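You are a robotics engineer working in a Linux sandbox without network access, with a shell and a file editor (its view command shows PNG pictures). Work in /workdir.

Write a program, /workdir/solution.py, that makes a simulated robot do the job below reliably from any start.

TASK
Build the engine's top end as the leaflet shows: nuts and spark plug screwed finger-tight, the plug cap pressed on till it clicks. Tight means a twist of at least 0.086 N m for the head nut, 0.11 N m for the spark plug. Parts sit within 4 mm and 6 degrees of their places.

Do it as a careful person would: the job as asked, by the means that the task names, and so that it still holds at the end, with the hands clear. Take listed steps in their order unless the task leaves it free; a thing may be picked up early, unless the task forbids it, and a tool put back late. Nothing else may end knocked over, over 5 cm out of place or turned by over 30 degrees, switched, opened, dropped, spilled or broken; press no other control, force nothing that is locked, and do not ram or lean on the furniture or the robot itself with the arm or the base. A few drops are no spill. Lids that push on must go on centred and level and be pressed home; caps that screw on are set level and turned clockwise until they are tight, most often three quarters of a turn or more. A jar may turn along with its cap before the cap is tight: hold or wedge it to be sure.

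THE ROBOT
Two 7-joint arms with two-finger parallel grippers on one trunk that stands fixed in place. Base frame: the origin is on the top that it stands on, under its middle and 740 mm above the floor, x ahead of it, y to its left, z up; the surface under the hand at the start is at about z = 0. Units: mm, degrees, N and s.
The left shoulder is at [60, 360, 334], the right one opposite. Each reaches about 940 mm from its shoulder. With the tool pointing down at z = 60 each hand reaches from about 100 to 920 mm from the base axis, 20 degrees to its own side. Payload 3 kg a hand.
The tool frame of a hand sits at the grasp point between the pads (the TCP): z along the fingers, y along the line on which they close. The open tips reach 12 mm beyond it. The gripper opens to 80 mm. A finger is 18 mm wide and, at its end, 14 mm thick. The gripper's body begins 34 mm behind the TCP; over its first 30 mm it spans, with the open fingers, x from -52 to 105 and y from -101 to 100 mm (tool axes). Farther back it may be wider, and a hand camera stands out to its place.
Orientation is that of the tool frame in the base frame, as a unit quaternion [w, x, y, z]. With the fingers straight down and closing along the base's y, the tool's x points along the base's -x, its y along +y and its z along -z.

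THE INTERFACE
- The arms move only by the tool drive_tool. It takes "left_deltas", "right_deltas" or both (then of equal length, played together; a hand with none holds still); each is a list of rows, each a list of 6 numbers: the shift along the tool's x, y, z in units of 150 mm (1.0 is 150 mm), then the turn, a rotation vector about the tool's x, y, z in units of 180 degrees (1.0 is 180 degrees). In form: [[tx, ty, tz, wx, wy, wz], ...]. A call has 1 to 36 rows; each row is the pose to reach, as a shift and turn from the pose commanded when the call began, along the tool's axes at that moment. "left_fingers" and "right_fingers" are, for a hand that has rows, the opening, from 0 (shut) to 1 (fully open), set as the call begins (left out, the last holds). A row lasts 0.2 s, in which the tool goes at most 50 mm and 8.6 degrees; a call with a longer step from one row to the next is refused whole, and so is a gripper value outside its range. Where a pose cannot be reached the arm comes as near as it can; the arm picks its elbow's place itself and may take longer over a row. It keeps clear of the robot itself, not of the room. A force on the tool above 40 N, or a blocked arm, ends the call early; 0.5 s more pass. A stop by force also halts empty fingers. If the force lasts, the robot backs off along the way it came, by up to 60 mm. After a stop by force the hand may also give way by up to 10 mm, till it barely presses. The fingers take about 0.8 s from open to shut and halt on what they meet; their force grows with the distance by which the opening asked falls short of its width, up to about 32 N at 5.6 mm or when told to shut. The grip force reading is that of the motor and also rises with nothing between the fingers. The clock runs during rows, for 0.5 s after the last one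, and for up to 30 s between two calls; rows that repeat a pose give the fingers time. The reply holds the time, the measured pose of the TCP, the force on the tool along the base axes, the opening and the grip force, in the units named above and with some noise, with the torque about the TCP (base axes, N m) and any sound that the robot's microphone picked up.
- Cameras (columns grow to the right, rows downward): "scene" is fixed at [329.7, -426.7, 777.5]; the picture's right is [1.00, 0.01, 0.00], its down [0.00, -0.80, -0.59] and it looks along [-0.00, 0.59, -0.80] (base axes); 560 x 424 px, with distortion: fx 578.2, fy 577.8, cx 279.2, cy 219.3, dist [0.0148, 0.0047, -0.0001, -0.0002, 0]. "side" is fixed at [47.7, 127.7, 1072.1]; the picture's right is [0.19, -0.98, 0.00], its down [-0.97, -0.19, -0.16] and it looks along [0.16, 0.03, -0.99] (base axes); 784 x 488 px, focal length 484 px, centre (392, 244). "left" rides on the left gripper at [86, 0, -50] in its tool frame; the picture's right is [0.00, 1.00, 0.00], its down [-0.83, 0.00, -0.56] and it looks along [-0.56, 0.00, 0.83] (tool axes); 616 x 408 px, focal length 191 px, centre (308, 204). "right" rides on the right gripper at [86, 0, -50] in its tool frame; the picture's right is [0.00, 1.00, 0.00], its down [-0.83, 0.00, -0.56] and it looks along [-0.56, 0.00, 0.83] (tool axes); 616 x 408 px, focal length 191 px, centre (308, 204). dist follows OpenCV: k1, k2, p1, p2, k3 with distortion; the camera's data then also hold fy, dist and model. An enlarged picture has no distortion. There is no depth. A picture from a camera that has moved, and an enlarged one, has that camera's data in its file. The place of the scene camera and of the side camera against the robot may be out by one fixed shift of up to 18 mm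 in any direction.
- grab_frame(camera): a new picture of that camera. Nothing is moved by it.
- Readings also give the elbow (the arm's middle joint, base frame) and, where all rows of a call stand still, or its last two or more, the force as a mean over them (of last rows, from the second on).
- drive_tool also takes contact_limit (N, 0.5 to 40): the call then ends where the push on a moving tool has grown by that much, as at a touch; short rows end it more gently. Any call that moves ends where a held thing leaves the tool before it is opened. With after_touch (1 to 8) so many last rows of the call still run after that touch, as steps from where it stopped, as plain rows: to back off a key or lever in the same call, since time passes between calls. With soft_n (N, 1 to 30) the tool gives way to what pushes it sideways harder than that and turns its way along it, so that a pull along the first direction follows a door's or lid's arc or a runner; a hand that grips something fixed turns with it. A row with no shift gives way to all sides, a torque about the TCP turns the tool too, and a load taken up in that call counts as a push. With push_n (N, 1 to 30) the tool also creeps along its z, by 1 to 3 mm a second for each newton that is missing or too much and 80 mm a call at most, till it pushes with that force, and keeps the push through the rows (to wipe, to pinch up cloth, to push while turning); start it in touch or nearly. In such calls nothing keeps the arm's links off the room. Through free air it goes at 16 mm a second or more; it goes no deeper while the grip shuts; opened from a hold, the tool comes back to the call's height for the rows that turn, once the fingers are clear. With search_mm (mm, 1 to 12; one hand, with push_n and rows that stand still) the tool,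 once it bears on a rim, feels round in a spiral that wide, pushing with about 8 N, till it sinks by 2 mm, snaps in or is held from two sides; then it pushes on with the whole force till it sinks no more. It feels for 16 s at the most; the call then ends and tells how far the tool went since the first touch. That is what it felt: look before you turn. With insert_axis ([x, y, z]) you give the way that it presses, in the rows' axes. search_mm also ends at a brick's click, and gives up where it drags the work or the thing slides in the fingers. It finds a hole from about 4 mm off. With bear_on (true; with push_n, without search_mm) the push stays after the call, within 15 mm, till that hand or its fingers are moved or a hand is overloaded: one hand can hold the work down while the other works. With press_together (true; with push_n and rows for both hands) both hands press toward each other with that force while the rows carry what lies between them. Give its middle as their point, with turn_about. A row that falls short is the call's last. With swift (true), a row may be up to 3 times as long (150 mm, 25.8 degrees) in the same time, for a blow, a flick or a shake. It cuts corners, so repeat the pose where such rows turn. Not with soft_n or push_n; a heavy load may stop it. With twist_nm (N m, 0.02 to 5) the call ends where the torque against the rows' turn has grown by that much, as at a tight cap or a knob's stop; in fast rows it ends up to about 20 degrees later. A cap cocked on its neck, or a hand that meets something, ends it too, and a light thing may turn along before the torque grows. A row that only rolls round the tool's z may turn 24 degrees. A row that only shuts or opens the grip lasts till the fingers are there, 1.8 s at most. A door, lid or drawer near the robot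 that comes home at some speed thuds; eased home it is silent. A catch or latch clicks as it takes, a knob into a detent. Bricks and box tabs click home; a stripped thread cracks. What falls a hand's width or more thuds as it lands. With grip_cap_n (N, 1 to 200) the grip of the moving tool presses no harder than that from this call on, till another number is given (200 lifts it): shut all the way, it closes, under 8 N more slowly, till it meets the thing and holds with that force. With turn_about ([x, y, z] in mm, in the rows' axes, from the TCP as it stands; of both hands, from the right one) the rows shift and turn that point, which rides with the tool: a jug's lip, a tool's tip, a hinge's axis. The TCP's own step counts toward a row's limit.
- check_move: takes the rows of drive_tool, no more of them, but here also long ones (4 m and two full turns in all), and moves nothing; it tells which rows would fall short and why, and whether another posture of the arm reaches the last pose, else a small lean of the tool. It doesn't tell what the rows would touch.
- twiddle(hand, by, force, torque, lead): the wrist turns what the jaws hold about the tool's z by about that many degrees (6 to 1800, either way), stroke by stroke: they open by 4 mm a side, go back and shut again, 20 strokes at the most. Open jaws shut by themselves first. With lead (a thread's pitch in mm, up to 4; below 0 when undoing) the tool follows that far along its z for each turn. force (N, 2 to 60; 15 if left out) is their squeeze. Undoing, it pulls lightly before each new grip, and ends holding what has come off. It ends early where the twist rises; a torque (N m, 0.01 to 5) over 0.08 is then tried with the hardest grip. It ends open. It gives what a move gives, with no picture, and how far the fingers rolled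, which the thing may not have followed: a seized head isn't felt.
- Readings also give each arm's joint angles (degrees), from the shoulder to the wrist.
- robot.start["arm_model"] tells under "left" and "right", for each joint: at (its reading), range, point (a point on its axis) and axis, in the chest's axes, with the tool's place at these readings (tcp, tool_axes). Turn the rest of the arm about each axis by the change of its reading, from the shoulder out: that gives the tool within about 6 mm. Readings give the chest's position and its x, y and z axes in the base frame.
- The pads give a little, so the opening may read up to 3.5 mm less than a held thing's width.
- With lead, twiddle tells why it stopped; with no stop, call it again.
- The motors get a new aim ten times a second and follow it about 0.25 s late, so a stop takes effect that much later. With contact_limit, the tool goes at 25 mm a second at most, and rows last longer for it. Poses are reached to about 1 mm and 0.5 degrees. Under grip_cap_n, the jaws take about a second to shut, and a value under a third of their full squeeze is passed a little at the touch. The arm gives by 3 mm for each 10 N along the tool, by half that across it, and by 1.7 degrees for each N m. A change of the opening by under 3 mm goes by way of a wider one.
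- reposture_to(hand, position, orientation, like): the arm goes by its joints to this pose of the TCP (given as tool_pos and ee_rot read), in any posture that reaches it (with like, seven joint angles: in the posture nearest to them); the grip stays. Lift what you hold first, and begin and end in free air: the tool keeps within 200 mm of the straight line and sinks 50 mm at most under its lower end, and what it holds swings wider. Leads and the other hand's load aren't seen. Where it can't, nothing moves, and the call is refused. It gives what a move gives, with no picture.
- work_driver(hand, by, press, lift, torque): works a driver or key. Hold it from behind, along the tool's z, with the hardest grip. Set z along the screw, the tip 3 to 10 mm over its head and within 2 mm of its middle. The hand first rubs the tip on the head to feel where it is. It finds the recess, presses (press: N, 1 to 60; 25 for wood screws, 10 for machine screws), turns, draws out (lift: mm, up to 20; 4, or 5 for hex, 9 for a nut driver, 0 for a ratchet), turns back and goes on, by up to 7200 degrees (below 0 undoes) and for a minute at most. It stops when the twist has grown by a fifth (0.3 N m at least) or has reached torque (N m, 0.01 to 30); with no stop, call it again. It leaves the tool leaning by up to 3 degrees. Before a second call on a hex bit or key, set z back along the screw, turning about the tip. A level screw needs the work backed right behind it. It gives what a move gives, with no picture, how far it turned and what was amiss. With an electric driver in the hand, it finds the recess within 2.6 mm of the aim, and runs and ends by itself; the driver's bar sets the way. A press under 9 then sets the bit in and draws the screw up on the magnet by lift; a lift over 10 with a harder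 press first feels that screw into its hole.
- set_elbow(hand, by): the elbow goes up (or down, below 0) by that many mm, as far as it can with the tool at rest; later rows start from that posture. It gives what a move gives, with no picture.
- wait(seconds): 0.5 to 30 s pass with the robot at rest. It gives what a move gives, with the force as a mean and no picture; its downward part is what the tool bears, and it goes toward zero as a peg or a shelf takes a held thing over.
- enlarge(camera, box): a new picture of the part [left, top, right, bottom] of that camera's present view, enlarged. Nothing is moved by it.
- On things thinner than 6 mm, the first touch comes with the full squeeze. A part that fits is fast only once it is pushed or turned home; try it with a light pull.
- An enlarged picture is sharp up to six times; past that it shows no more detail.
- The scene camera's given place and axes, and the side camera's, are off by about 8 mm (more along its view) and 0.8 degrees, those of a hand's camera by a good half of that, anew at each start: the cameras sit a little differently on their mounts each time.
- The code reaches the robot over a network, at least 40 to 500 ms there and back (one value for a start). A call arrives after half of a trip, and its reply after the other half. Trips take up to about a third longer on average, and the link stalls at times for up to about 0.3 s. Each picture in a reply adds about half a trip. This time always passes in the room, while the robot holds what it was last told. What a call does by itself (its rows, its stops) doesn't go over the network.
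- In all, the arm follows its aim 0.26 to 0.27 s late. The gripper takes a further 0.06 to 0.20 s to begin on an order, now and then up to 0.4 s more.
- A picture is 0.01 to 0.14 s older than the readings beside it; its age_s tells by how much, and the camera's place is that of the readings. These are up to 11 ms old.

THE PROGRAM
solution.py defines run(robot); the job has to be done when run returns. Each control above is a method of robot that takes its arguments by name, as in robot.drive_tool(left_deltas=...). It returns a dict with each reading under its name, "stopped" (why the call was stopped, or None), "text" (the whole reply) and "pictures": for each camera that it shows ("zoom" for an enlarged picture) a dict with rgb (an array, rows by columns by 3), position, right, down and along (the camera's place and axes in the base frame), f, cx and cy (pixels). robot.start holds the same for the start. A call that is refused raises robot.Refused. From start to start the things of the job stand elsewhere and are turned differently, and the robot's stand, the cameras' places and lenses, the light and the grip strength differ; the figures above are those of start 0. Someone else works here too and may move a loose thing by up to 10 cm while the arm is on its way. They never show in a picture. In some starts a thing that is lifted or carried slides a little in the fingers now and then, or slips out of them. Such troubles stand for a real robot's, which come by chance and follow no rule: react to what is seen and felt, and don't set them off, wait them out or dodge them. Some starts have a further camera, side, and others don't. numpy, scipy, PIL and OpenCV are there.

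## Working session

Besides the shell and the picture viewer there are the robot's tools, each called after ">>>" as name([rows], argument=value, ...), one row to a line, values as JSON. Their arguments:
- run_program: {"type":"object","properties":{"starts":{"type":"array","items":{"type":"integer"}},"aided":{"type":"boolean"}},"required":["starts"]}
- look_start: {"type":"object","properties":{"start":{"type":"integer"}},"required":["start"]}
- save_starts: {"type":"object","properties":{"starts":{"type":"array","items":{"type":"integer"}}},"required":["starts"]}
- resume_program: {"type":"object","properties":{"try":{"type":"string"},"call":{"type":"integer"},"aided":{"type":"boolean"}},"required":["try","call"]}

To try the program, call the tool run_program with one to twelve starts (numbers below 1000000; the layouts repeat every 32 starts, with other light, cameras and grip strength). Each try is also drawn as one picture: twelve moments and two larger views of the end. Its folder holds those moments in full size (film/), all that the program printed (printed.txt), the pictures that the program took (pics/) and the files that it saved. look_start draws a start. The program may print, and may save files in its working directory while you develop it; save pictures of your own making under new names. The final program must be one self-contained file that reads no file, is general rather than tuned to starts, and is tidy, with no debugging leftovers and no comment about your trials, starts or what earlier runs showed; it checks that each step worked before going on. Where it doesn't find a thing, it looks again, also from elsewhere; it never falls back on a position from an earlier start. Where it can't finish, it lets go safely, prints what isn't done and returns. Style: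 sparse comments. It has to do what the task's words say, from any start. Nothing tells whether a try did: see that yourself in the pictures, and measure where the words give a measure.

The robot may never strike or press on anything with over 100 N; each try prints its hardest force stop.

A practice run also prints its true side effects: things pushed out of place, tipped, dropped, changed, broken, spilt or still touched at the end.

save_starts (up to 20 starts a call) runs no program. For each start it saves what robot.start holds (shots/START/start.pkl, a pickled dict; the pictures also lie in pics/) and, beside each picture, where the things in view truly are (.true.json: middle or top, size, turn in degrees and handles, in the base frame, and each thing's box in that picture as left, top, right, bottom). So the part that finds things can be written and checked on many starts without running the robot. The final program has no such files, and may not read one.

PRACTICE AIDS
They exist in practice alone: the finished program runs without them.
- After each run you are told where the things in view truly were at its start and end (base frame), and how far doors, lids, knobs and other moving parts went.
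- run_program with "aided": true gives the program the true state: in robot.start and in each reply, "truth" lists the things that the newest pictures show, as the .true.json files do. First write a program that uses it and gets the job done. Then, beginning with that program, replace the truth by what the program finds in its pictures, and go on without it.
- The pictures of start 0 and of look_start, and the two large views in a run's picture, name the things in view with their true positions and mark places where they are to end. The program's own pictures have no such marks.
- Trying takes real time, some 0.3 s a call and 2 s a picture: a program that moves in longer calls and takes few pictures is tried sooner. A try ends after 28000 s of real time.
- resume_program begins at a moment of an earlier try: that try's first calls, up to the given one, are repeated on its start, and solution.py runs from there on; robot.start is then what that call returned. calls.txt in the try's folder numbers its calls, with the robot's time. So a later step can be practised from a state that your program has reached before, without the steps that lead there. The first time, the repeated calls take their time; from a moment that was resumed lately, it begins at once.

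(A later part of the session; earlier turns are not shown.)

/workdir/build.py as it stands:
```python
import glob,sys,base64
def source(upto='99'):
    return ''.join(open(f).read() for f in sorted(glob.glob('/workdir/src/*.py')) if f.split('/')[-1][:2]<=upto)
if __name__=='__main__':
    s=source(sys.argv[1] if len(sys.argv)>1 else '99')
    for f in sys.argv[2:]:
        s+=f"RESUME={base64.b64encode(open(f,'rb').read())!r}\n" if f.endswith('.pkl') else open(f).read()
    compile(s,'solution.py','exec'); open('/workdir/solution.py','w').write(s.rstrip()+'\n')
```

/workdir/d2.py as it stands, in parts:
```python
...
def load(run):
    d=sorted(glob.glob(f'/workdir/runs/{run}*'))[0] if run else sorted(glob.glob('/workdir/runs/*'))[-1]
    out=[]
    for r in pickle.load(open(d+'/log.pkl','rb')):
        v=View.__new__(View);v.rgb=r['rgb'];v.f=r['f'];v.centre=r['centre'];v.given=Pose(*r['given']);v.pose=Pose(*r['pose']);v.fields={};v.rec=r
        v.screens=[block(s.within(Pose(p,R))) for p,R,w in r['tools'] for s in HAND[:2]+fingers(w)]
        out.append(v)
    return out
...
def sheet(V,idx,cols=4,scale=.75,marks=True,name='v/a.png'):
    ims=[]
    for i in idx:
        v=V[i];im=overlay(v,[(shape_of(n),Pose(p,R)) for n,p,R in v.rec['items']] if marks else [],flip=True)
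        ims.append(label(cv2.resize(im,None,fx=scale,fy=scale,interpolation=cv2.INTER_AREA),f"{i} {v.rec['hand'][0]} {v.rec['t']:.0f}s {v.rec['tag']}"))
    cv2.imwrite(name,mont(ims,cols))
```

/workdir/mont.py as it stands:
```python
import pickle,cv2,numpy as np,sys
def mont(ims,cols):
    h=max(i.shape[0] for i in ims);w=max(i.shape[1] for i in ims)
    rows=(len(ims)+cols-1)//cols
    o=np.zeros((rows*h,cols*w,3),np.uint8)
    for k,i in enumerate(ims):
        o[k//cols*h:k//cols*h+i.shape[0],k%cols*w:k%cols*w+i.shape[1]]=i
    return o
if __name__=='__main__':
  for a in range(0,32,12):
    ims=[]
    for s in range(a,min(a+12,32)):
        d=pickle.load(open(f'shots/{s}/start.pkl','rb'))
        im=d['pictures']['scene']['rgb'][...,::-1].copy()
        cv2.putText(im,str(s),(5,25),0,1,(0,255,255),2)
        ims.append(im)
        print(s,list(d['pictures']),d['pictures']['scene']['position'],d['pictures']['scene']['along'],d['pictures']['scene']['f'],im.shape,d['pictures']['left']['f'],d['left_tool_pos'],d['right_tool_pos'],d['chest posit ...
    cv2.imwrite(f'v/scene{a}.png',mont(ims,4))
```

```bash
cd /workdir && f(){ grep -v "checkpoint\|before\|confirm\|REFUSED\|out of reach" runs/023_start$1/log.txt | cut -c1-${2:-170}; }; f 3 | grep -v "lowered\|gasket" | head -42; echo; f 12 | grep  "inspect\|lowered\|truth" | tail -22 | cut -c1-160;  f 26 | grep  "inspect\|lowered\|take\|in hand"
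```

```text
[33 50s p10] ready ['left', 'right'] []
[33 50s p10] ===== reed valve real 70 cpu 13
[33 50s p10] take reed valve right 0 [ 0.  0. 47.] 39 [ 117.92 -229.2     0.  ] 0.00
[44 68s p12] gripped 23.10 [ 0.2 -0.4 -0.3] [ 0.01  0.26 46.43]
[51 78s p13] in hand [ 0.79  0.3  -0.6   0.28 -0.91 -0.12] 1.24 23.10
[51 78s p13] host [0.06 0.04 0.03] 0.64 [0. 0. 0.]
[96 131s p14] inspect reed valve -1.00 [-0.25 -0.14  0.17] [1.03 1.05 1.1  1.09 1.06 1.03 0.99 0.94 0.55 0.49 0.45 0.31 0.27 0.17 0.16 0.14 0.12]
[96 131s p14]   sits [ 0.02  0.36 -0.01 -0.    0.   -1.19]
[96 131s p14] truth [(' valve', -0.0, -85.0, 79.0, -91.0, 0)]
[96 131s p14] ===== dowel real 191 cpu 16
[96 131s p14] take dowel right -10 [ 0.  0. 16.] 24 [-92.19  37.72   0.  ] 0.00
[103 149s p16] take dowel right -10 [ 0.  0. 16.] 24 [-258.14  -75.34    0.  ] 0.00
[126 183s p18] gripped 9.30 [-0.8 -0.2  0.8] [ 3.15 -0.11 15.69]
[137 201s p19] in hand [-0.59  2.04 -0.66 -0.42  0.57  0.  ] 1.23 9.30
[137 201s p19] host [-0.05 -0.    0.01] 0.58 [0. 0. 0.]
[305 377s p20] inspect dowel -3.00 [-0.32  0.05 -0.18] [ 0.54  0.39  0.29  0.34  0.35  0.31  0.27  0.09  0.01 -0.    0.21  0.2   0.19  0.17  0.12  0.17  0.14]
[305 377s p20]   sits [ 0.14  0.48  0.   -0.    0.    0.  ]
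[305 377s p20] truth [(' dowel', -144.0, 96.0, 8.0, 104.0, 0), (' dowel', -23.0, 23.0, 101.0, -12.0, 0)]
[305 377s p20] ===== dowel real 537 cpu 29
[305 377s p20] take dowel right 0 [ 0.  0. 16.] 24 [-143.77   96.48   -0.01] 0.00
[314 392s p22] moved 1.63 [ 0.08 -0.2  27.31]
[315 394s p22] take dowel right 0 [ 0.  0. 16.] 24 [-145.31   95.94   -0.04] 0.00
[322 404s p22] the right hand fell short of [175. 251.  86.]
[322 404s p22] take dowel right 0 [ 0.  0. 16.] 24 [-145.31   95.94   -0.04] 0.00
[326 409s p22] the right hand fell short of [175. 251.  86.]
[326 409s p22] take dowel right 0 [ 0.  0. 16.] 24 [-145.31   95.94   -0.04] 0.00
[329 417s p22] the right hand fell short of [175. 251.  86.]
[329 417s p22] take dowel right 0 [ 0.  0. 16.] 24 [-145.31   95.94   -0.04] 0.00
[335 428s p22] the right hand fell short of [175. 251.  86.]
[335 428s p22] take dowel right 0 [ 0.  0. 16.] 24 [-145.31   95.94   -0.04] 0.00
[340 437s p22] the right hand fell short of [175. 251.  86.]
[340 437s p22] take dowel right 0 [ 0.  0. 16.] 24 [-145.31   95.94   -0.04] 0.00
[344 442s p22] the right hand fell short of [175. 251.  86.]
[344 442s p22] take dowel right 0 [ 0.  0. 16.] 24 [-145.31   95.94   -0.04] 0.00
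[348 447s p22] the right hand fell short of [175. 251.  86.]
[348 447s p22] FAILED the dowel could not be picked up
[348 447s p22] truth [(' dowel', -144.0, 96.0, 8.0, 104.0, 0), (' dowel', -23.0, 23.0, 101.0, -12.0, 0)]
[348 447s p22] ===== dowel real 608 cpu 50
[348 447s p22] take dowel right 0 [ 0.  0. 16.] 24 [-145.31   95.94   -0.04] 0.00
[351 456s p22] NOTE reposture_to stopped (right hand): the force on the tool passed its limit at 40 N (the readings are from after the stop); the commanded pose is now th
[351 456s p22] the right arm was stopped: stopped (right hand): the force on the tool passed its limit at 40 N (the readings are from after the stop); the commanded pose 
[351 456s p22] take dowel right 0 [ 0.  0. 16.] 24 [-145.31   95.94   -0.04] 0.00

[222 303s p21] lowered 1 39.97 [-0.7  -0.    0.98] [-1.47  0.53 -1.03] [-0.5  0.2  1. ]
[228 310s p21] lowered 2 39.77 [0.7  0.   0.97] [ 0.83  0.33 -1.23] [-0.8 -0.8  1.1]
[234 317s p21] lowered 3 37.28 [ 0.   -0.7   0.77] [-0.92 -1.06 -3.72] [-0.1  0.1 -0.8]
[242 326s p21] lowered 4 33.17 [-0.7  -0.   -1.72] [-0.97 -0.07 -7.83] [-0.2  0.6  0.9]
[252 337s p21] lowered 5 32.98 [-0.7  -0.   -5.83] [-0.47  0.02 -8.02] [-1.7  4.4 -0.4]
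[260 345s p21] lowered 6 36.08 [ 0.7   0.   -6.02] [-0.17 -0.21 -4.92] [ 0.5  0.1 -0.2]
[270 357s p21] lowered 7 27.18 [ 0.   -0.7  -2.92] [  0.03  -1.11 -13.82] [ 0.7 -0.3 -0.1]
[275 363s p21] lowered 8 26.07 [ -0.7   -0.   -11.82] [ -0.62  -0.5  -14.93] [-0.6 -0.5 -0.5]
[284 372s p21] lowered 9 27.17 [  0.7    0.   -12.93] [  0.04  -0.09 -13.83] [ 3.3 -0.7  1. ]
[291 382s p21] lowered 10 13.77 [  0.    -0.7  -11.83] [  0.07  -0.58 -27.23] [ 0.9 -0.3 -0.4]
[296 388s p21] lowered 11 14.67 [ -0.7   -0.   -25.23] [ -0.73  -0.08 -26.33] [-1.3 -3.2  0.7]
[306 399s p21] lowered 12 12.98 [  0.7    0.   -24.33] [ -0.09   0.49 -28.02] [ 0.3 -0.1 -0.6]
[316 409s p21] lowered 13 11.97 [  0.    -0.7  -26.02] [ -0.48  -0.05 -29.03] [ 0.2 -1.4  1.2]
[326 421s p21] lowered 14 8.77 [ -0.     0.7  -27.03] [ -0.59   1.1  -32.23] [ 0.   4.5 -0.9]
[336 432s p21] lowered 15 6.37 [ -0.7   -0.   -30.23] [ -1.12  -0.29 -34.63] [0.  0.1 0.2]
[344 440s p21] lowered 16 8.67 [  0.7    0.   -32.63] [  0.2   -0.04 -32.33] [0.8 0.6 0.6]
[353 451s p21] lowered 17 0.77 [  0.    -0.7  -30.33] [ -0.2   -0.44 -40.23] [ 0.8  0.1 -0.5]
[356 454s p22] inspect dowel 7.00 [-0.09 -0.27 -0.13] [0.57 0.5  0.35 0.29 0.32 0.34 0.4  0.45 0.49 0.5  0.64 0.53 0.47 0.39 0.32 0.23 0.18]
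[356 454s p22] truth [(' dowel', -23.0, 23.0, 101.0, 9.0, 0), (' dowel', -23.0, -23.0, 108.0, -3.0, 4)]
[419 561s p26] truth [('gasket', -75.0, 243.0, 64.0, -90.0, 0)]
[445 597s p29] truth [('gasket', -76.0, 247.0, 64.0, -91.0, 0)]
[466 630s p32] truth [('gasket', -77.0, 246.0, 63.0, -92.0, 0)]
[33 49s p10] take reed valve right 0 [ 0.  0. 47.] 39 [150.56   7.69   0.  ] 0.00
[50 79s p13] in hand [ 1.87 -0.1  -0.32  0.23 -0.3  -0.12] 1.15 24.10
[54 87s p13] lowered 0 0.25 [0. 0. 2.] [  0.07  -0.01 -23.95] [ 0.2 -0.3  0.2]
[60 96s p14] inspect reed valve -1.00 [-0.09 -0.22  0.15] [1.1  1.11 1.22 1.2  1.17 1.12 1.08 1.02 0.94 0.52 0.5  0.26 0.24 0.21 0.17 0.02 0.01]
[60 96s p14] take dowel right 0 [ 0.  0. 16.] 24 [-147.28   70.43    0.  ] 0.00
[84 131s p17] in hand [-0.88 -0.66 -0.78 -0.27 -0.14  0.  ] 1.19 9.20
[89 136s p17] lowered 0 40.71 [0. 0. 2.] [ 0.48  1.   -0.29] [-0.2 -0.8  1.2]
[92 144s p17] lowered 1 -0.49 [-0.7  -0.    1.71] [ -0.62  -0.6  -41.49] [-0.2 -0.5  1.1]
[102 163s p18] inspect dowel -1.00 [-0.28  0.    0.08] [-0.01  0.29  0.38  0.36  0.2  -0.11 -0.27 -0.32 -0.31 -0.29 -0.07 -0.17 -0.2  -0.19 -0.19 -0.26 -0.33]
[102 163s p18] take dowel right 0 [ 0.  0. 16.] 24 [ -85.28 -332.72    0.  ] 0.00
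[129 203s p21] in hand [-0.61  0.3  -0.04 -0.02  0.92 -0.  ] 1.05 8.70
[136 210s p21] lowered 0 36.59 [0. 0. 2.] [-0.61 -0.6  -4.41] [-2.4  0.2  0.1]
[142 216s p21] lowered 1 40.09 [-0.7   0.   -2.41] [-0.7   2.03 -0.91] [-0.7 -0.2  0.4]
[148 222s p21] lowered 2 39.09 [ 0.7  -0.    1.09] [-0.2  -0.47 -1.91] [-1.1  0.2  0. ]
[155 231s p21] lowered 3 24.19 [-0.   -0.7   0.09] [ -0.8   -0.67 -16.81] [-1.3  0.3  0.3]
[160 236s p21] lowered 4 18.29 [ -0.7    0.   -14.81] [ -1.    -0.27 -22.71] [ 0.2 -1.1  0.1]
[170 247s p21] lowered 5 10.69 [ -0.7    0.   -20.71] [ -0.44  -0.29 -30.31] [-3.2 -4.9  0.4]
[179 256s p21] lowered 6 -0.81 [ -0.7    0.   -28.31] [  0.29  -0.5  -41.81] [ 0.6  0.2 -0.3]
[185 266s p22] inspect dowel -3.00 [-0.4   0.05 -0.26] [ 0.48  0.34  0.39  0.41  0.36  0.26  0.07 -0.07 -0.08 -0.05  0.23  0.16  0.16  0.15  0.14  0.14  0.14]
[185 266s p22] take base gasket right -10 [0. 0. 9.] 77 [-74.85 244.25  18.  ] 0.00
[192 279s p22] take base gasket right 10 [0. 0. 9.] 77 [-74.85 244.25  18.  ] 0.00
[203 292s p24] take base gasket right 20 [-28.  -0.   9.] 77 [-74.15 243.69  19.01] 0.00
[207 299s p24] take base gasket right -20 [-28.  -0.   9.] 77 [-74.15 243.69  19.01] 0.00
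[212 310s p24] take base gasket left 10 [ 0. 28.  9.] 77 [-74.15 243.69  19.01] 0.00
[235 349s p27] in hand [ 0.28  0.02 -0.75  0.05 -0.53  0.24] 1.19 61.90
[242 360s p27] lowered 0 -0.64 [0. 0. 2.] [  0.39   0.18 -38.64] [ 0.3  0.7 -0.1]
[248 369s p28] inspect base gasket 0.00 [0.28 0.58 0.05] [0.   0.47 0.48 0.52 0.51 0.5  0.49 0.47 0.31 0.31 0.29 0.27 0.25 0.22 0.16 0.16 0.14]
[248 369s p28] take barrel right 0 [ 0.  0. 68.] 80 [ 56.94 159.92   0.  ] 0.00
[269 402s p31] in hand [ 0.16 -0.7  -0.26 -0.02  0.35 -0.11] 1.01 66.10
[276 424s p31] lowered 0 8.78 [0. 0. 2.] [  0.1    0.02 -90.72] [-0.5 -0.3 -4.3]
[285 433s p31] lowered 1 0.08 [ -0.7   -0.   -88.72] [ -0.41   0.03 -99.42] [-2.6  2.2  5.3]
[291 442s p32] inspect barrel 1.00 [-0.81 -0.17 -0.37] [0.76 0.81 0.85 0.88 0.89 0.86 0.81 0.73 0.64 0.53 0.28 0.27 0.26 0.25 0.16 0.19 0.2 ]
[291 442s p32] take head gasket right 0 [ 2.  0. 11.] 77 [-75.1  144.25  18.  ] 0.00
[295 446s p32] take head gasket right 0 [ 2.  0. 11.] 77 [-75.1  144.25  18.  ] 0.00
[301 459s p32] take head gasket right 0 [28.  0.  9.] 77 [-75.1  144.25  18.  ] 0.00
[323 488s p35] in hand [ 0.58  0.5   0.4  -0.4   0.17 -0.99] 0.95 62.40
[330 498s p35] lowered 0 -0.33 [0. 0. 2.] [ -0.33  -0.54 -29.33] [ 0.5 -0.2 -0.9]
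[334 503s p36] inspect head gasket 1.00 [ 1.1  -0.44 -0.97] [ 0.    0.73  0.81  0.87  0.88  0.86  0.82  0.76  0.69  0.61  0.17  0.15 -0.07 -0.08 -0.07 -0.05 -0.04]
[334 503s p36] take head left 0 [ 0.  0. 17.] 80 [ 46.29 301.95   0.  ] 0.00
[364 542s p39] in hand [ 0.96 -0.34  0.34 -0.27  0.07 -0.26] 1.13 66.00
[371 554s p39] lowered 0 0.04 [0. 0. 2.] [ -0.88  -0.24 -31.96] [-1.2  0.  -2.6]
[375 560s p40] inspect head 1.00 [-0.13 -0.98 -0.09] [0.84 0.96 1.05 1.11 1.12 1.09 1.02 0.91 0.71 0.73 0.74 0.7  0.4  0.4  0.35 0.3  0.29]
```

```bash
cd /workdir && grep -h -A3 "take dowel right" runs/023_start3/log.txt | sed -n 14,40p | cut -c1-420; grep -h "REFUSED repos" runs/023_start*/log.txt | wc -l; grep -h -o "the arm would meet [a-z' ]*\|the arm is [a-z ]*\|joint [0-9] [a-z ]*" runs/023*/log.txt | sort | uniq -c; sed -n 345,353p runs/023_start3/calls.txt | cut -c1-400
```

```text
[320 401s p22] REFUSED reposture_to was refused: it found no way there; nothing moved {'position': array([174.9 , 251.23,  85.59]), 'like': array([  78.29,   32.96,    1.07,  110.99,   -0.99,   36.06, -120.  ])} right [(array([ 37.9, -10.2,   1.9, 110.1,   0.3,  79.9,  39.6]), array([448.2,  35. , 468. ])), (array([ 66.2,  30.2,  13.8, 110.3,  -9.6,  41.1, -84.6]), array([175. , 253.6, 121.4]))]
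[321 403s p22] NOTE drive_tool None ["right hand out of reach, approached as far as the arm can: row 4 (row 4: the arm would meet the robot's body; short by 5.0 mm and 3.0 degrees)"]
[322 404s p22] NOTE drive_tool None ["right hand out of reach, approached as far as the arm can: row 1 (row 1: the arm would meet the robot's body; short by 7.0 mm and 6.0 degrees)"]
--
[322 404s p22] take dowel right 0 [ 0.  0. 16.] 24 [-145.31   95.94   -0.04] 0.00
[324 407s p22] REFUSED reposture_to was refused: it found no way there; nothing moved {'position': array([174.9 , 251.23,  85.59]), 'like': array([  78.29,   32.96,    1.07,  110.99,   -0.99,   36.06, -160.  ])} right [(array([ 37.9, -10.2,   1.9, 110.1,   0.3,  79.9,  39.6]), array([448.3,  35.2, 468. ])), (array([ 64.9,  31.4,  15.1, 110. , -10.8,  40.7, -90.7]), array([173.5, 253.7, 112.3]))]
[325 408s p22] NOTE drive_tool None ["right hand out of reach, approached as far as the arm can: row 1 (row 1: the arm would meet the robot's body; short by 2.0 mm and 5.0 degrees)"]
[326 409s p22] NOTE drive_tool None ["right hand out of reach, approached as far as the arm can: row 1 (row 1: the arm would meet the robot's body; short by 3.0 mm and 6.0 degrees)"]
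--
[326 409s p22] take dowel right 0 [ 0.  0. 16.] 24 [-145.31   95.94   -0.04] 0.00
[329 417s p22] NOTE drive_tool None ["right hand out of reach, approached as far as the arm can: row 7 (row 7: the arm would meet the robot's body; short by 21.0 mm and 0.0 degrees)"]
[329 417s p22] the right hand fell short of [175. 251.  86.]
[329 417s p22] take dowel right 0 [ 0.  0. 16.] 24 [-145.31   95.94   -0.04] 0.00
[333 424s p22] REFUSED reposture_to was refused: it found no way there; nothing moved {'position': array([174.9 , 251.23,  85.59]), 'like': array([ 78.29,  32.96,   1.07, 110.99,  -0.99,  36.06,   0.  ])} right [(array([ 37.9, -10.2,   1.9, 110.1,   0.3,  79.9,  39.6]), array([448.3,  35.2, 468. ])), (array([ 76.1,  26. ,   2.9, 127.5,   7.9,  48.7, -28.6]), array([130.5,  96.9,  51.1]))]
[334 427s p22] NOTE drive_tool None ["right hand out of reach, approached as far as the arm can: row 11 (row 11: the arm would meet the robot's body; short by 14.0 mm and 3.0 degrees)"]
[335 428s p22] NOTE drive_tool None ["right hand out of reach, approached as far as the arm can: row 1 (row 1: the arm would meet the robot's body; short by 28.0 mm and 5.0 degrees)"]
--
[335 428s p22] take dowel right 0 [ 0.  0. 16.] 24 [-145.31   95.94   -0.04] 0.00
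[338 433s p22] REFUSED reposture_to was refused: it found no way there; nothing moved {'position': array([174.9 , 251.23,  85.59]), 'like': array([ 78.29,  32.96,   1.07, 110.99,  -0.99,  36.06,  60.  ])} right [(array([ 37.9, -10.2,   1.9, 110.1,   0.3,  79.9,  39.6]), array([448.4,  35. , 468. ])), (array([ 80.2,  17.2,  -8.9, 107.5,  12. ,  42.3,   6.2]), array([257.7, 278.3, 281.6]))]
[339 436s p22] NOTE drive_tool None ["right hand out of reach, approached as far as the arm can: row 11 (row 11: the arm would meet the robot's body; short by 17.0 mm and 3.0 degrees)"]
[340 437s p22] NOTE drive_tool None ["right hand out of reach, approached as far as the arm can: row 1 (row 1: the arm would meet the robot's body; short by 17.0 mm and 3.0 degrees)"]
--
[340 437s p22] take dowel right 0 [ 0.  0. 16.] 24 [-145.31   95.94   -0.04] 0.00
[342 440s p22] REFUSED reposture_to was refused: it found no way there; nothing moved {'position': array([174.9 , 251.23,  85.6 ]), 'like': array([ 81.54,  32.98,  -2.23, 110.99,   2.06,  36.08,  88.  ])} right [(array([ 37.9, -10.2,   1.9, 110.1,   0.3,  79.9,  39.6]), array([448.3,  35.2, 468. ])), (array([ 91. ,  31.2, -13.5, 110.2,  11.6,  37.7,  44.6]), array([191.4, 259.6, 116.2]))]
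[343 441s p22] NOTE drive_tool None ["right hand out of reach, approached as far as the arm can: row 1 (row 1: the arm would meet the robot's body; short by 4.0 mm and 3.0 degrees)"]
[344 442s p22] NOTE drive_tool None ["right hand out of reach, approached as far as the arm can: row 1 (row 1: the arm would meet the robot's body; short by 6.0 mm and 6.0 degrees)"]
--
43
      4 the arm would meet the other arm
     74 the arm would meet the robot's body
345 456.5 s reposture_to
346 459.9 s drive_tool
347 461.4 s drive_tool
348 464.1 s reposture_to
349 466.7 s drive_tool
350 467.6 s drive_tool
351 476.3 s drive_tool
352 479.3 s reposture_to
353 481.0 s reposture_to
```

```bash
cd /workdir && sed -n 14,42p runs/023_start0/log.txt | grep lowered | cut -c16-120 | head -20; cat > t5.py <<'E'
from d2 import *
V=load('023_start0')
sheet(V,[11,12,13,17,20,21],3,.85)
E
python3 t5.py
```

```text
owered 3 23.71 [ 0.   -0.7   1.01] [ 0.38 -0.1  -0.49] [ 0.3 -0.2  0.3]
owered 4 23.41 [-0.    0.7   1.51] [ 0.14  0.72 -0.79] [-1.   0.  -0.3]
owered 5 23.61 [-0.7  -0.7   1.21] [-0.16 -0.68 -0.59] [0.4 0.8 0.8]
lowered 6 23.51 [ 0.7  -0.7   1.41] [ 0.68 -0.   -0.69] [-0.3  0.4  0.4]
lowered 7 23.41 [-0.7   0.7   1.31] [-0.54  1.66 -0.79] [-0.6 -0.2  0.5]
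lowered 8 23.41 [0.7  0.7  1.21] [ 0.96  0.96 -0.79] [0.1 0.3 1. ]
lowered 9 23.71 [-1.4   0.    1.21] [-0.24  0.26 -0.49] [0.1 0.3 1.1]
lowered 10 23.21 [ 1.4  -0.    1.51] [ 1.52  0.58 -0.99] [0.3 0.7 0.6]
lowered 11 23.51 [-1.4  -0.7   1.01] [-1.24 -0.44 -0.69] [ 0.3 -1.1  0.4]
lowered 12 23.31 [ 1.4  -0.7   1.31] [ 1.08 -1.2  -0.89] [0.5 0.4 0.7]
lowered 13 23.31 [-1.4   0.7   1.11] [-1.16  0.62 -0.89] [0.9 0.  0.5]
lowered 14 23.21 [1.4  0.7  1.11] [ 1.36  1.46 -0.99] [ 0.6  0.6 -0.5]
lowered 15 23.51 [ 0.   -1.4   1.01] [ 0.46 -2.34 -0.69] [ 0.4  1.  -0.3]
lowered 16 23.81 [-2.1   0.    1.31] [-2.9  -0.06 -0.39] [-0.3  0.3  1.2]
lowered 17 23.31 [ 2.1  -0.    1.61] [ 2.3  -0.66 -0.89] [-0.3  0.  -0.2]
lowered 18 23.21 [-0.    1.4   1.11] [ 0.52  0.58 -0.99] [0.  0.1 0.8]
lowered 19 23.41 [-0.7  -1.4   1.01] [-0.34 -0.44 -0.79] [-0.2 -0.6  0.6]
lowered 20 23.41 [ 0.7  -1.4   1.21] [ 1.16 -1.64 -0.79] [-0.7 -0.2  1.4]
lowered 21 23.51 [-0.7   1.4   1.21] [-0.46  1.02 -0.69] [-0.4  1.1  0.3]
lowered 22 23.31 [0.7  1.4  1.31] [ 1.82  1.18 -0.89] [-0.2  0.1  0.7]
```

View /workdir/v/a.png

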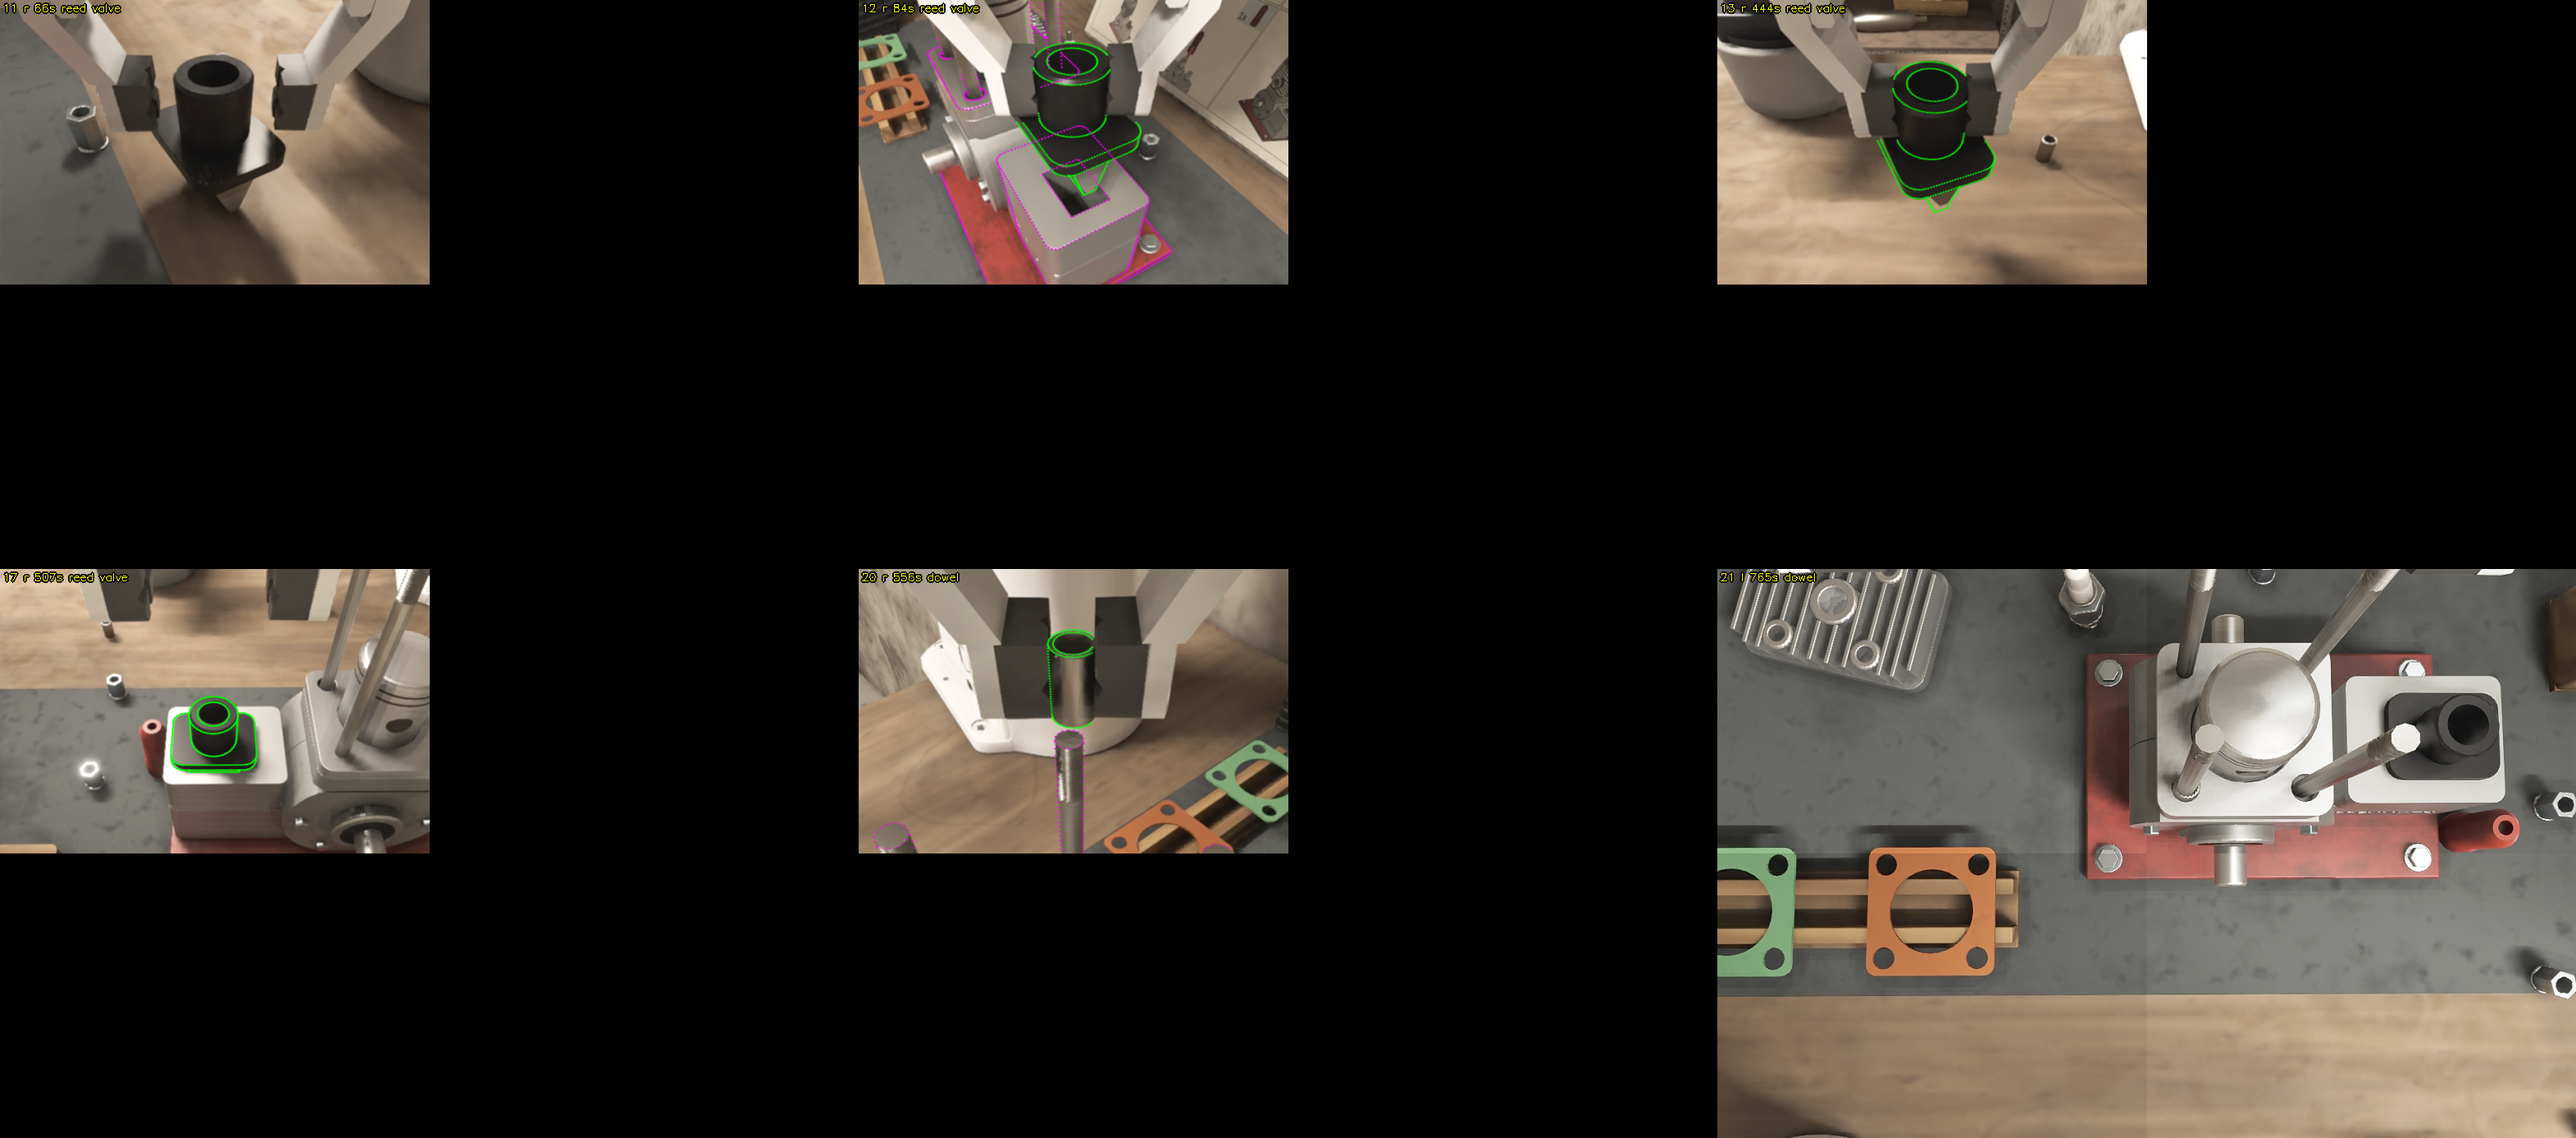

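```bash
cd /workdir && ls && wc -l src/* && cat src/10_geom.py src/20_kin.py src/30_room.py
```

```text
build.py
c1.py
c2.py
collect.py
d2.py
dbg.py
dev.py
ed.py
lib0.py
m
m0.txt
mock.py
mont.py
p2.py
pics
probe.py
runs
shots
solution.py
src
start0
t.py
t2.py
t3.py
t4.py
t5.py
t_kin.py
truth.py
v
   89 src/10_geom.py
   81 src/20_kin.py
   73 src/30_room.py
  201 src/40_arm.py
   90 src/50_shape.py
  132 src/55_parts.py
  190 src/60_view.py
  168 src/70_cell.py
  206 src/75_find.py
   82 src/80_grip.py
  281 src/90_job.py
 1593 total
"""Builds the top end of a two-stroke engine in the order of its leaflet. Units: mm, degrees, N."""
import copy
import itertools

import cv2
import numpy as np
from scipy import ndimage
from scipy.optimize import least_squares
from scipy.spatial import ConvexHull
from scipy.spatial.transform import Rotation

X, Y, Z = np.eye(3)
DOWN = np.diag([-1.0, 1.0, -1.0])
norm = np.linalg.norm


class Failed(Exception):
    """A step did not work."""


def vec(*v):
    return np.array(v, float)


def unit(v):
    return v / np.maximum(norm(v, axis=-1, keepdims=True), 1e-9)


def dot(a, b):
    return np.einsum("...i,...i", a, b)


def turn(axis, degrees=1.0):
    return Rotation.from_rotvec(np.multiply.outer(degrees, axis), degrees=True).as_matrix()


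def rotvec(R):
    return Rotation.from_matrix(R).as_rotvec(degrees=True)


def aligning(a, b):
    """The least turn that takes one direction to another."""
    axis = np.cross(a, b)
    return turn(unit(axis) if norm(axis) > 1e-6 else X, np.degrees(np.arctan2(norm(axis), a @ b)))


def wrap(angle, period=360.0):
    return (angle + period / 2) % period - period / 2


class Pose:
    def __init__(self, p=(0, 0, 0), R=np.eye(3)):
        self.p, self.R = np.array(p, float), np.array(R, float)

    def __matmul__(self, other):
        return Pose(self.at(other.p), self.R @ other.R)

    def __add__(self, shift):
        return Pose(self.p + shift, self.R)

    def __sub__(self, shift):
        return Pose(self.p - shift, self.R)

    def at(self, points):
        return np.asarray(points, float) @ self.R.T + self.p

    def local(self, points):
        return (np.asarray(points, float) - self.p) @ self.R

    @property
    def inv(self):
        return Pose(-self.p @ self.R, self.R.T)

    @property
    def yaw(self):
        return np.degrees(np.arctan2(self.R[1, 0] - self.R[0, 1], self.R[0, 0] + self.R[1, 1]))

    @property
    def tilt(self):
        return np.degrees(np.arccos(np.clip(self.R[2, 2], -1, 1)))

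    def toward(self, other, share):
        return Pose(self.p + share * (other.p - self.p), self.R @ turn(rotvec(self.R.T @ other.R), share))


def upright(p, yaw=0.0):
    return Pose(p, turn(Z, yaw))


class Chain:
    """Kinematics of one seven-joint arm, from the model that the robot gives."""

    def __init__(self, model, chest):
        self.zero, self.limits = np.array(model["at"]), np.array(model["range"])
        self.points, self.axes = chest.at(model["point"]), unit(np.array(model["axis"]) @ chest.R.T)
        self.home = chest @ Pose(model["tcp"], Rotation.from_matrix(np.array(model["tool_axes"]).T).as_matrix())
        shoulder, _, upper, elbow, wrist, _, flange = self.points
        a = self.axes
        fore = a[4] * np.sign(dot(a[4], elbow - wrist))
        tool, plate = self.home.R[:, 2], a[5] * np.sign(a[0, 2])
        balls = [(1, shoulder + k * a[1], 66) for k in (-62, 0, 62)]
        balls += [(2, shoulder + k * (upper - shoulder), 64) for k in (0.35, 0.55, 0.75)]
        balls += [(3, elbow + k * a[3], 62) for k in (-66, 0, 66)]
        balls += [(4, wrist + k * fore, 58) for k in (330, 280, 225)]
        balls += [(4, wrist + k * fore + s * plate, r)
                  for k, s, r in ((170, 50, 48), (115, 75, 40), (60, 82, 42), (0, 82, 50))]
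        balls += [(5, wrist, 54), (5, flange - 107 * tool, 52), (5, flange - 140 * tool, 50), (5, flange - 60 * tool, 50)]
        balls += [(6, flange - 20 * tool, 50)]
        self.link = np.array([b[0] for b in balls])
        self.centres = np.array([b[1] for b in balls])
        self.radii = np.array([b[2] for b in balls], float)

    def frames(self, q):
        q = np.atleast_2d(q)
        R, t, out = np.eye(3), np.zeros(3), []
        for k in range(7):
            step = turn(self.axes[k], q[:, k] - self.zero[k])
            t = t + (R @ (self.points[k] - step @ self.points[k])[..., None])[..., 0]
            R = R @ step
            out.append((R, t))
        return np.stack([R for R, _ in out], 1), np.stack([t for _, t in out], 1)

    def tool(self, q):
        R, t = self.frames(q)
        return [Pose(b, a) @ self.home for a, b in zip(R[:, 6], t[:, 6])]

    def balls(self, q):
        R, t = self.frames(q)
        return np.einsum("nkij,kj->nki", R[:, self.link], self.centres) + t[:, self.link]

    @staticmethod
    def _angle(axis, u, v):
        return np.degrees(np.arctan2(np.cross(u, v) @ axis, dot(u, v) - (u @ axis) * (v @ axis)))

    def _two_angles(self, a, b, u, v, side):
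        """The turns about the square axes b, then a, that take u to v."""
        u, v = np.broadcast_arrays(unit(u), unit(v))
        with np.errstate(invalid="ignore"):
            mid = np.outer(v @ a, a) + np.outer(u @ b, b)
            mid += np.outer(side * np.sqrt(1 - dot(mid, mid)), np.cross(a, b))
        return self._angle(a, mid, v), self._angle(b, u, mid)

    def postures(self, pose, rolls=None, margin=4.0):
        """All joint angles that reach a pose, for a range of angles of the last joint."""
        a, zero = self.axes, self.zero
        shoulder, elbow, wrist = self.points[[0, 3, 4]]
        if rolls is None:
            rolls = np.arange(self.limits[6, 0] + margin + 1, self.limits[6, 1] - margin, 4.0)
        q7, s5, s1 = [g.ravel() for g in np.meshgrid(rolls, (-1, 1), (-1, 1))]
        goal, back = pose @ self.home.inv, turn(a[6], zero[6] - q7)
        R = goal.R @ back
        t = goal.at(self.points[6] - back @ self.points[6])
        span = norm(R @ wrist + t - shoulder, axis=1)
        u, v = wrist - elbow, shoulder - elbow
        with np.errstate(invalid="ignore"):
            bend = np.degrees(np.arccos((u @ u + v @ v - span ** 2) / (2 * norm(u) * norm(v))))
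        straight = self._angle(a[3], u, v)
        d4 = straight - np.sign(straight) * bend
        R4 = turn(a[3], np.nan_to_num(d4))
        seen = np.einsum("nji,nj->ni", R, shoulder - t) - wrist
        d5, d6 = self._two_angles(a[4], a[5], seen, v @ R4 + elbow - wrist, s5)
        R3 = R @ (R4 @ turn(a[4], np.nan_to_num(d5)) @ turn(a[5], np.nan_to_num(d6))).transpose(0, 2, 1)
        d1, d2 = self._two_angles(a[0], a[1], a[2], R3 @ a[2], s1)
        rest = (turn(a[0], np.nan_to_num(d1)) @ turn(a[1], np.nan_to_num(d2))).transpose(0, 2, 1) @ R3
        d3 = self._angle(a[2], a[3], rest @ a[3])
        middle = self.limits.mean(1)
        q = middle + wrap(np.c_[d1, d2, d3, d4, d5, d6, q7 - zero[6]] + zero - middle)
        return q[(q > self.limits[:, 0] + margin).all(1) & (q < self.limits[:, 1] - margin).all(1)]


class Solid:
    """A box with rounded upright edges, given by its bounds in a frame."""

    def __init__(self, xs, ys, zs, corner=0.0, frame=Pose()):
        self.bounds, self.corner, self.frame = np.sort(np.array([xs, ys, zs], float)), corner, frame
        self.pose = frame @ Pose(self.bounds.mean(1))
        self.half = np.ptp(self.bounds, axis=1) / 2

    def within(self, frame):
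        return Solid(*self.bounds, self.corner, frame @ self.frame)

    def grown(self, by):
        return Solid(*(self.bounds + (-by, by)), self.corner + by, self.frame)

    def distance(self, points):
        q = abs(self.pose.local(points)) - self.half
        a, b = q[..., 0] + self.corner, q[..., 1] + self.corner
        side = np.hypot(np.maximum(a, 0), np.maximum(b, 0)) + np.minimum(np.maximum(a, b), 0) - self.corner
        return np.hypot(np.maximum(side, 0), np.maximum(q[..., 2], 0)) + np.minimum(np.maximum(side, q[..., 2]), 0)

    def skin(self, step):
        grid = np.stack(np.meshgrid(*[np.linspace(-h, h, int(np.ceil(2 * h / step)) + 1) for h in self.half]), -1)
        grid = grid[(abs(grid) > self.half - 1e-6).any(-1)]
        core = np.clip(grid[:, :2], self.corner - self.half[:2], self.half[:2] - self.corner)
        out = grid[:, :2] - core
        grid[:, :2] = core + unit(out) * np.minimum(norm(out, axis=1, keepdims=True), self.corner)
        return self.pose.at(grid)


def post(radius, z0, z1, x=0.0, y=0.0):
    return Solid((x - radius, x + radius), (y - radius, y + radius), (z0, z1), radius)


def gap(solids, points, radii=0.0, most=60.0):
    """The least distance from each set of balls (the last axis but one) to any solid."""
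    best = np.full(points.shape[:-2], most)
    if points.size == 0:
        return best
    flat = points.reshape(-1, 3)
    low, high = flat.min(0), flat.max(0)
    for s in solids:
        if s.distance((low + high) / 2) - norm(high - low) / 2 - np.max(radii) < most:
            best = np.minimum(best, (s.distance(points) - radii).min(-1))
    return best


HAND = [Solid((-22, 22), (-102, 102), (-65, -34)), Solid((-32, 32), (-102, 102), (-100, -65)),
        Solid((-53, -25), (-17, 17), (-82, -40)), Solid((74, 107), (-16, 16), (-78, -38)),
        Solid((25, 80), (-8, 8), (-98, -58)), Solid((-30, 30), (-98, 98), (-150, -100))]
HAND_SKIN = np.vstack([s.skin(step) for s, step in zip(HAND, (8, 13, 7, 7, 9, 16))])
HAND_HULL = np.vstack([s.skin(34) for s in HAND])
LENS = Pose((86.3, 0, -50), turn(Y, -34.2) @ turn(Z, 90))


def fingers(opening):
    w = opening / 2
    return [Solid((-x, x), (s * (w + a), s * (w + b)), zs) for s in (-1, 1)
            for x, a, b, zs in ((9, 0, 14, (-6, 12)), (10, 8, 22, (-16, -6)), (10.5, 14, 27, (-34, -16)))]


def finger_skin(opening, step=4.7):
    return np.vstack([s.skin(step) for s in fingers(opening)])


TRUNK = [post(50, 0, 70), Solid((-110, 55), (-32, 32), (60, 130)),
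         post(27, 0, 1200).within(Pose((0, 0, 110), turn(Y, -11.5)))]


def arm_base(shoulder):
    x, y, z = shoulder
    return [post(64, 0, z - 50, x, y), post(96, 0, 158, x, y), Solid((x - 135, x + 35), (y - 96, y + 96), (0, 45), 20)]
```

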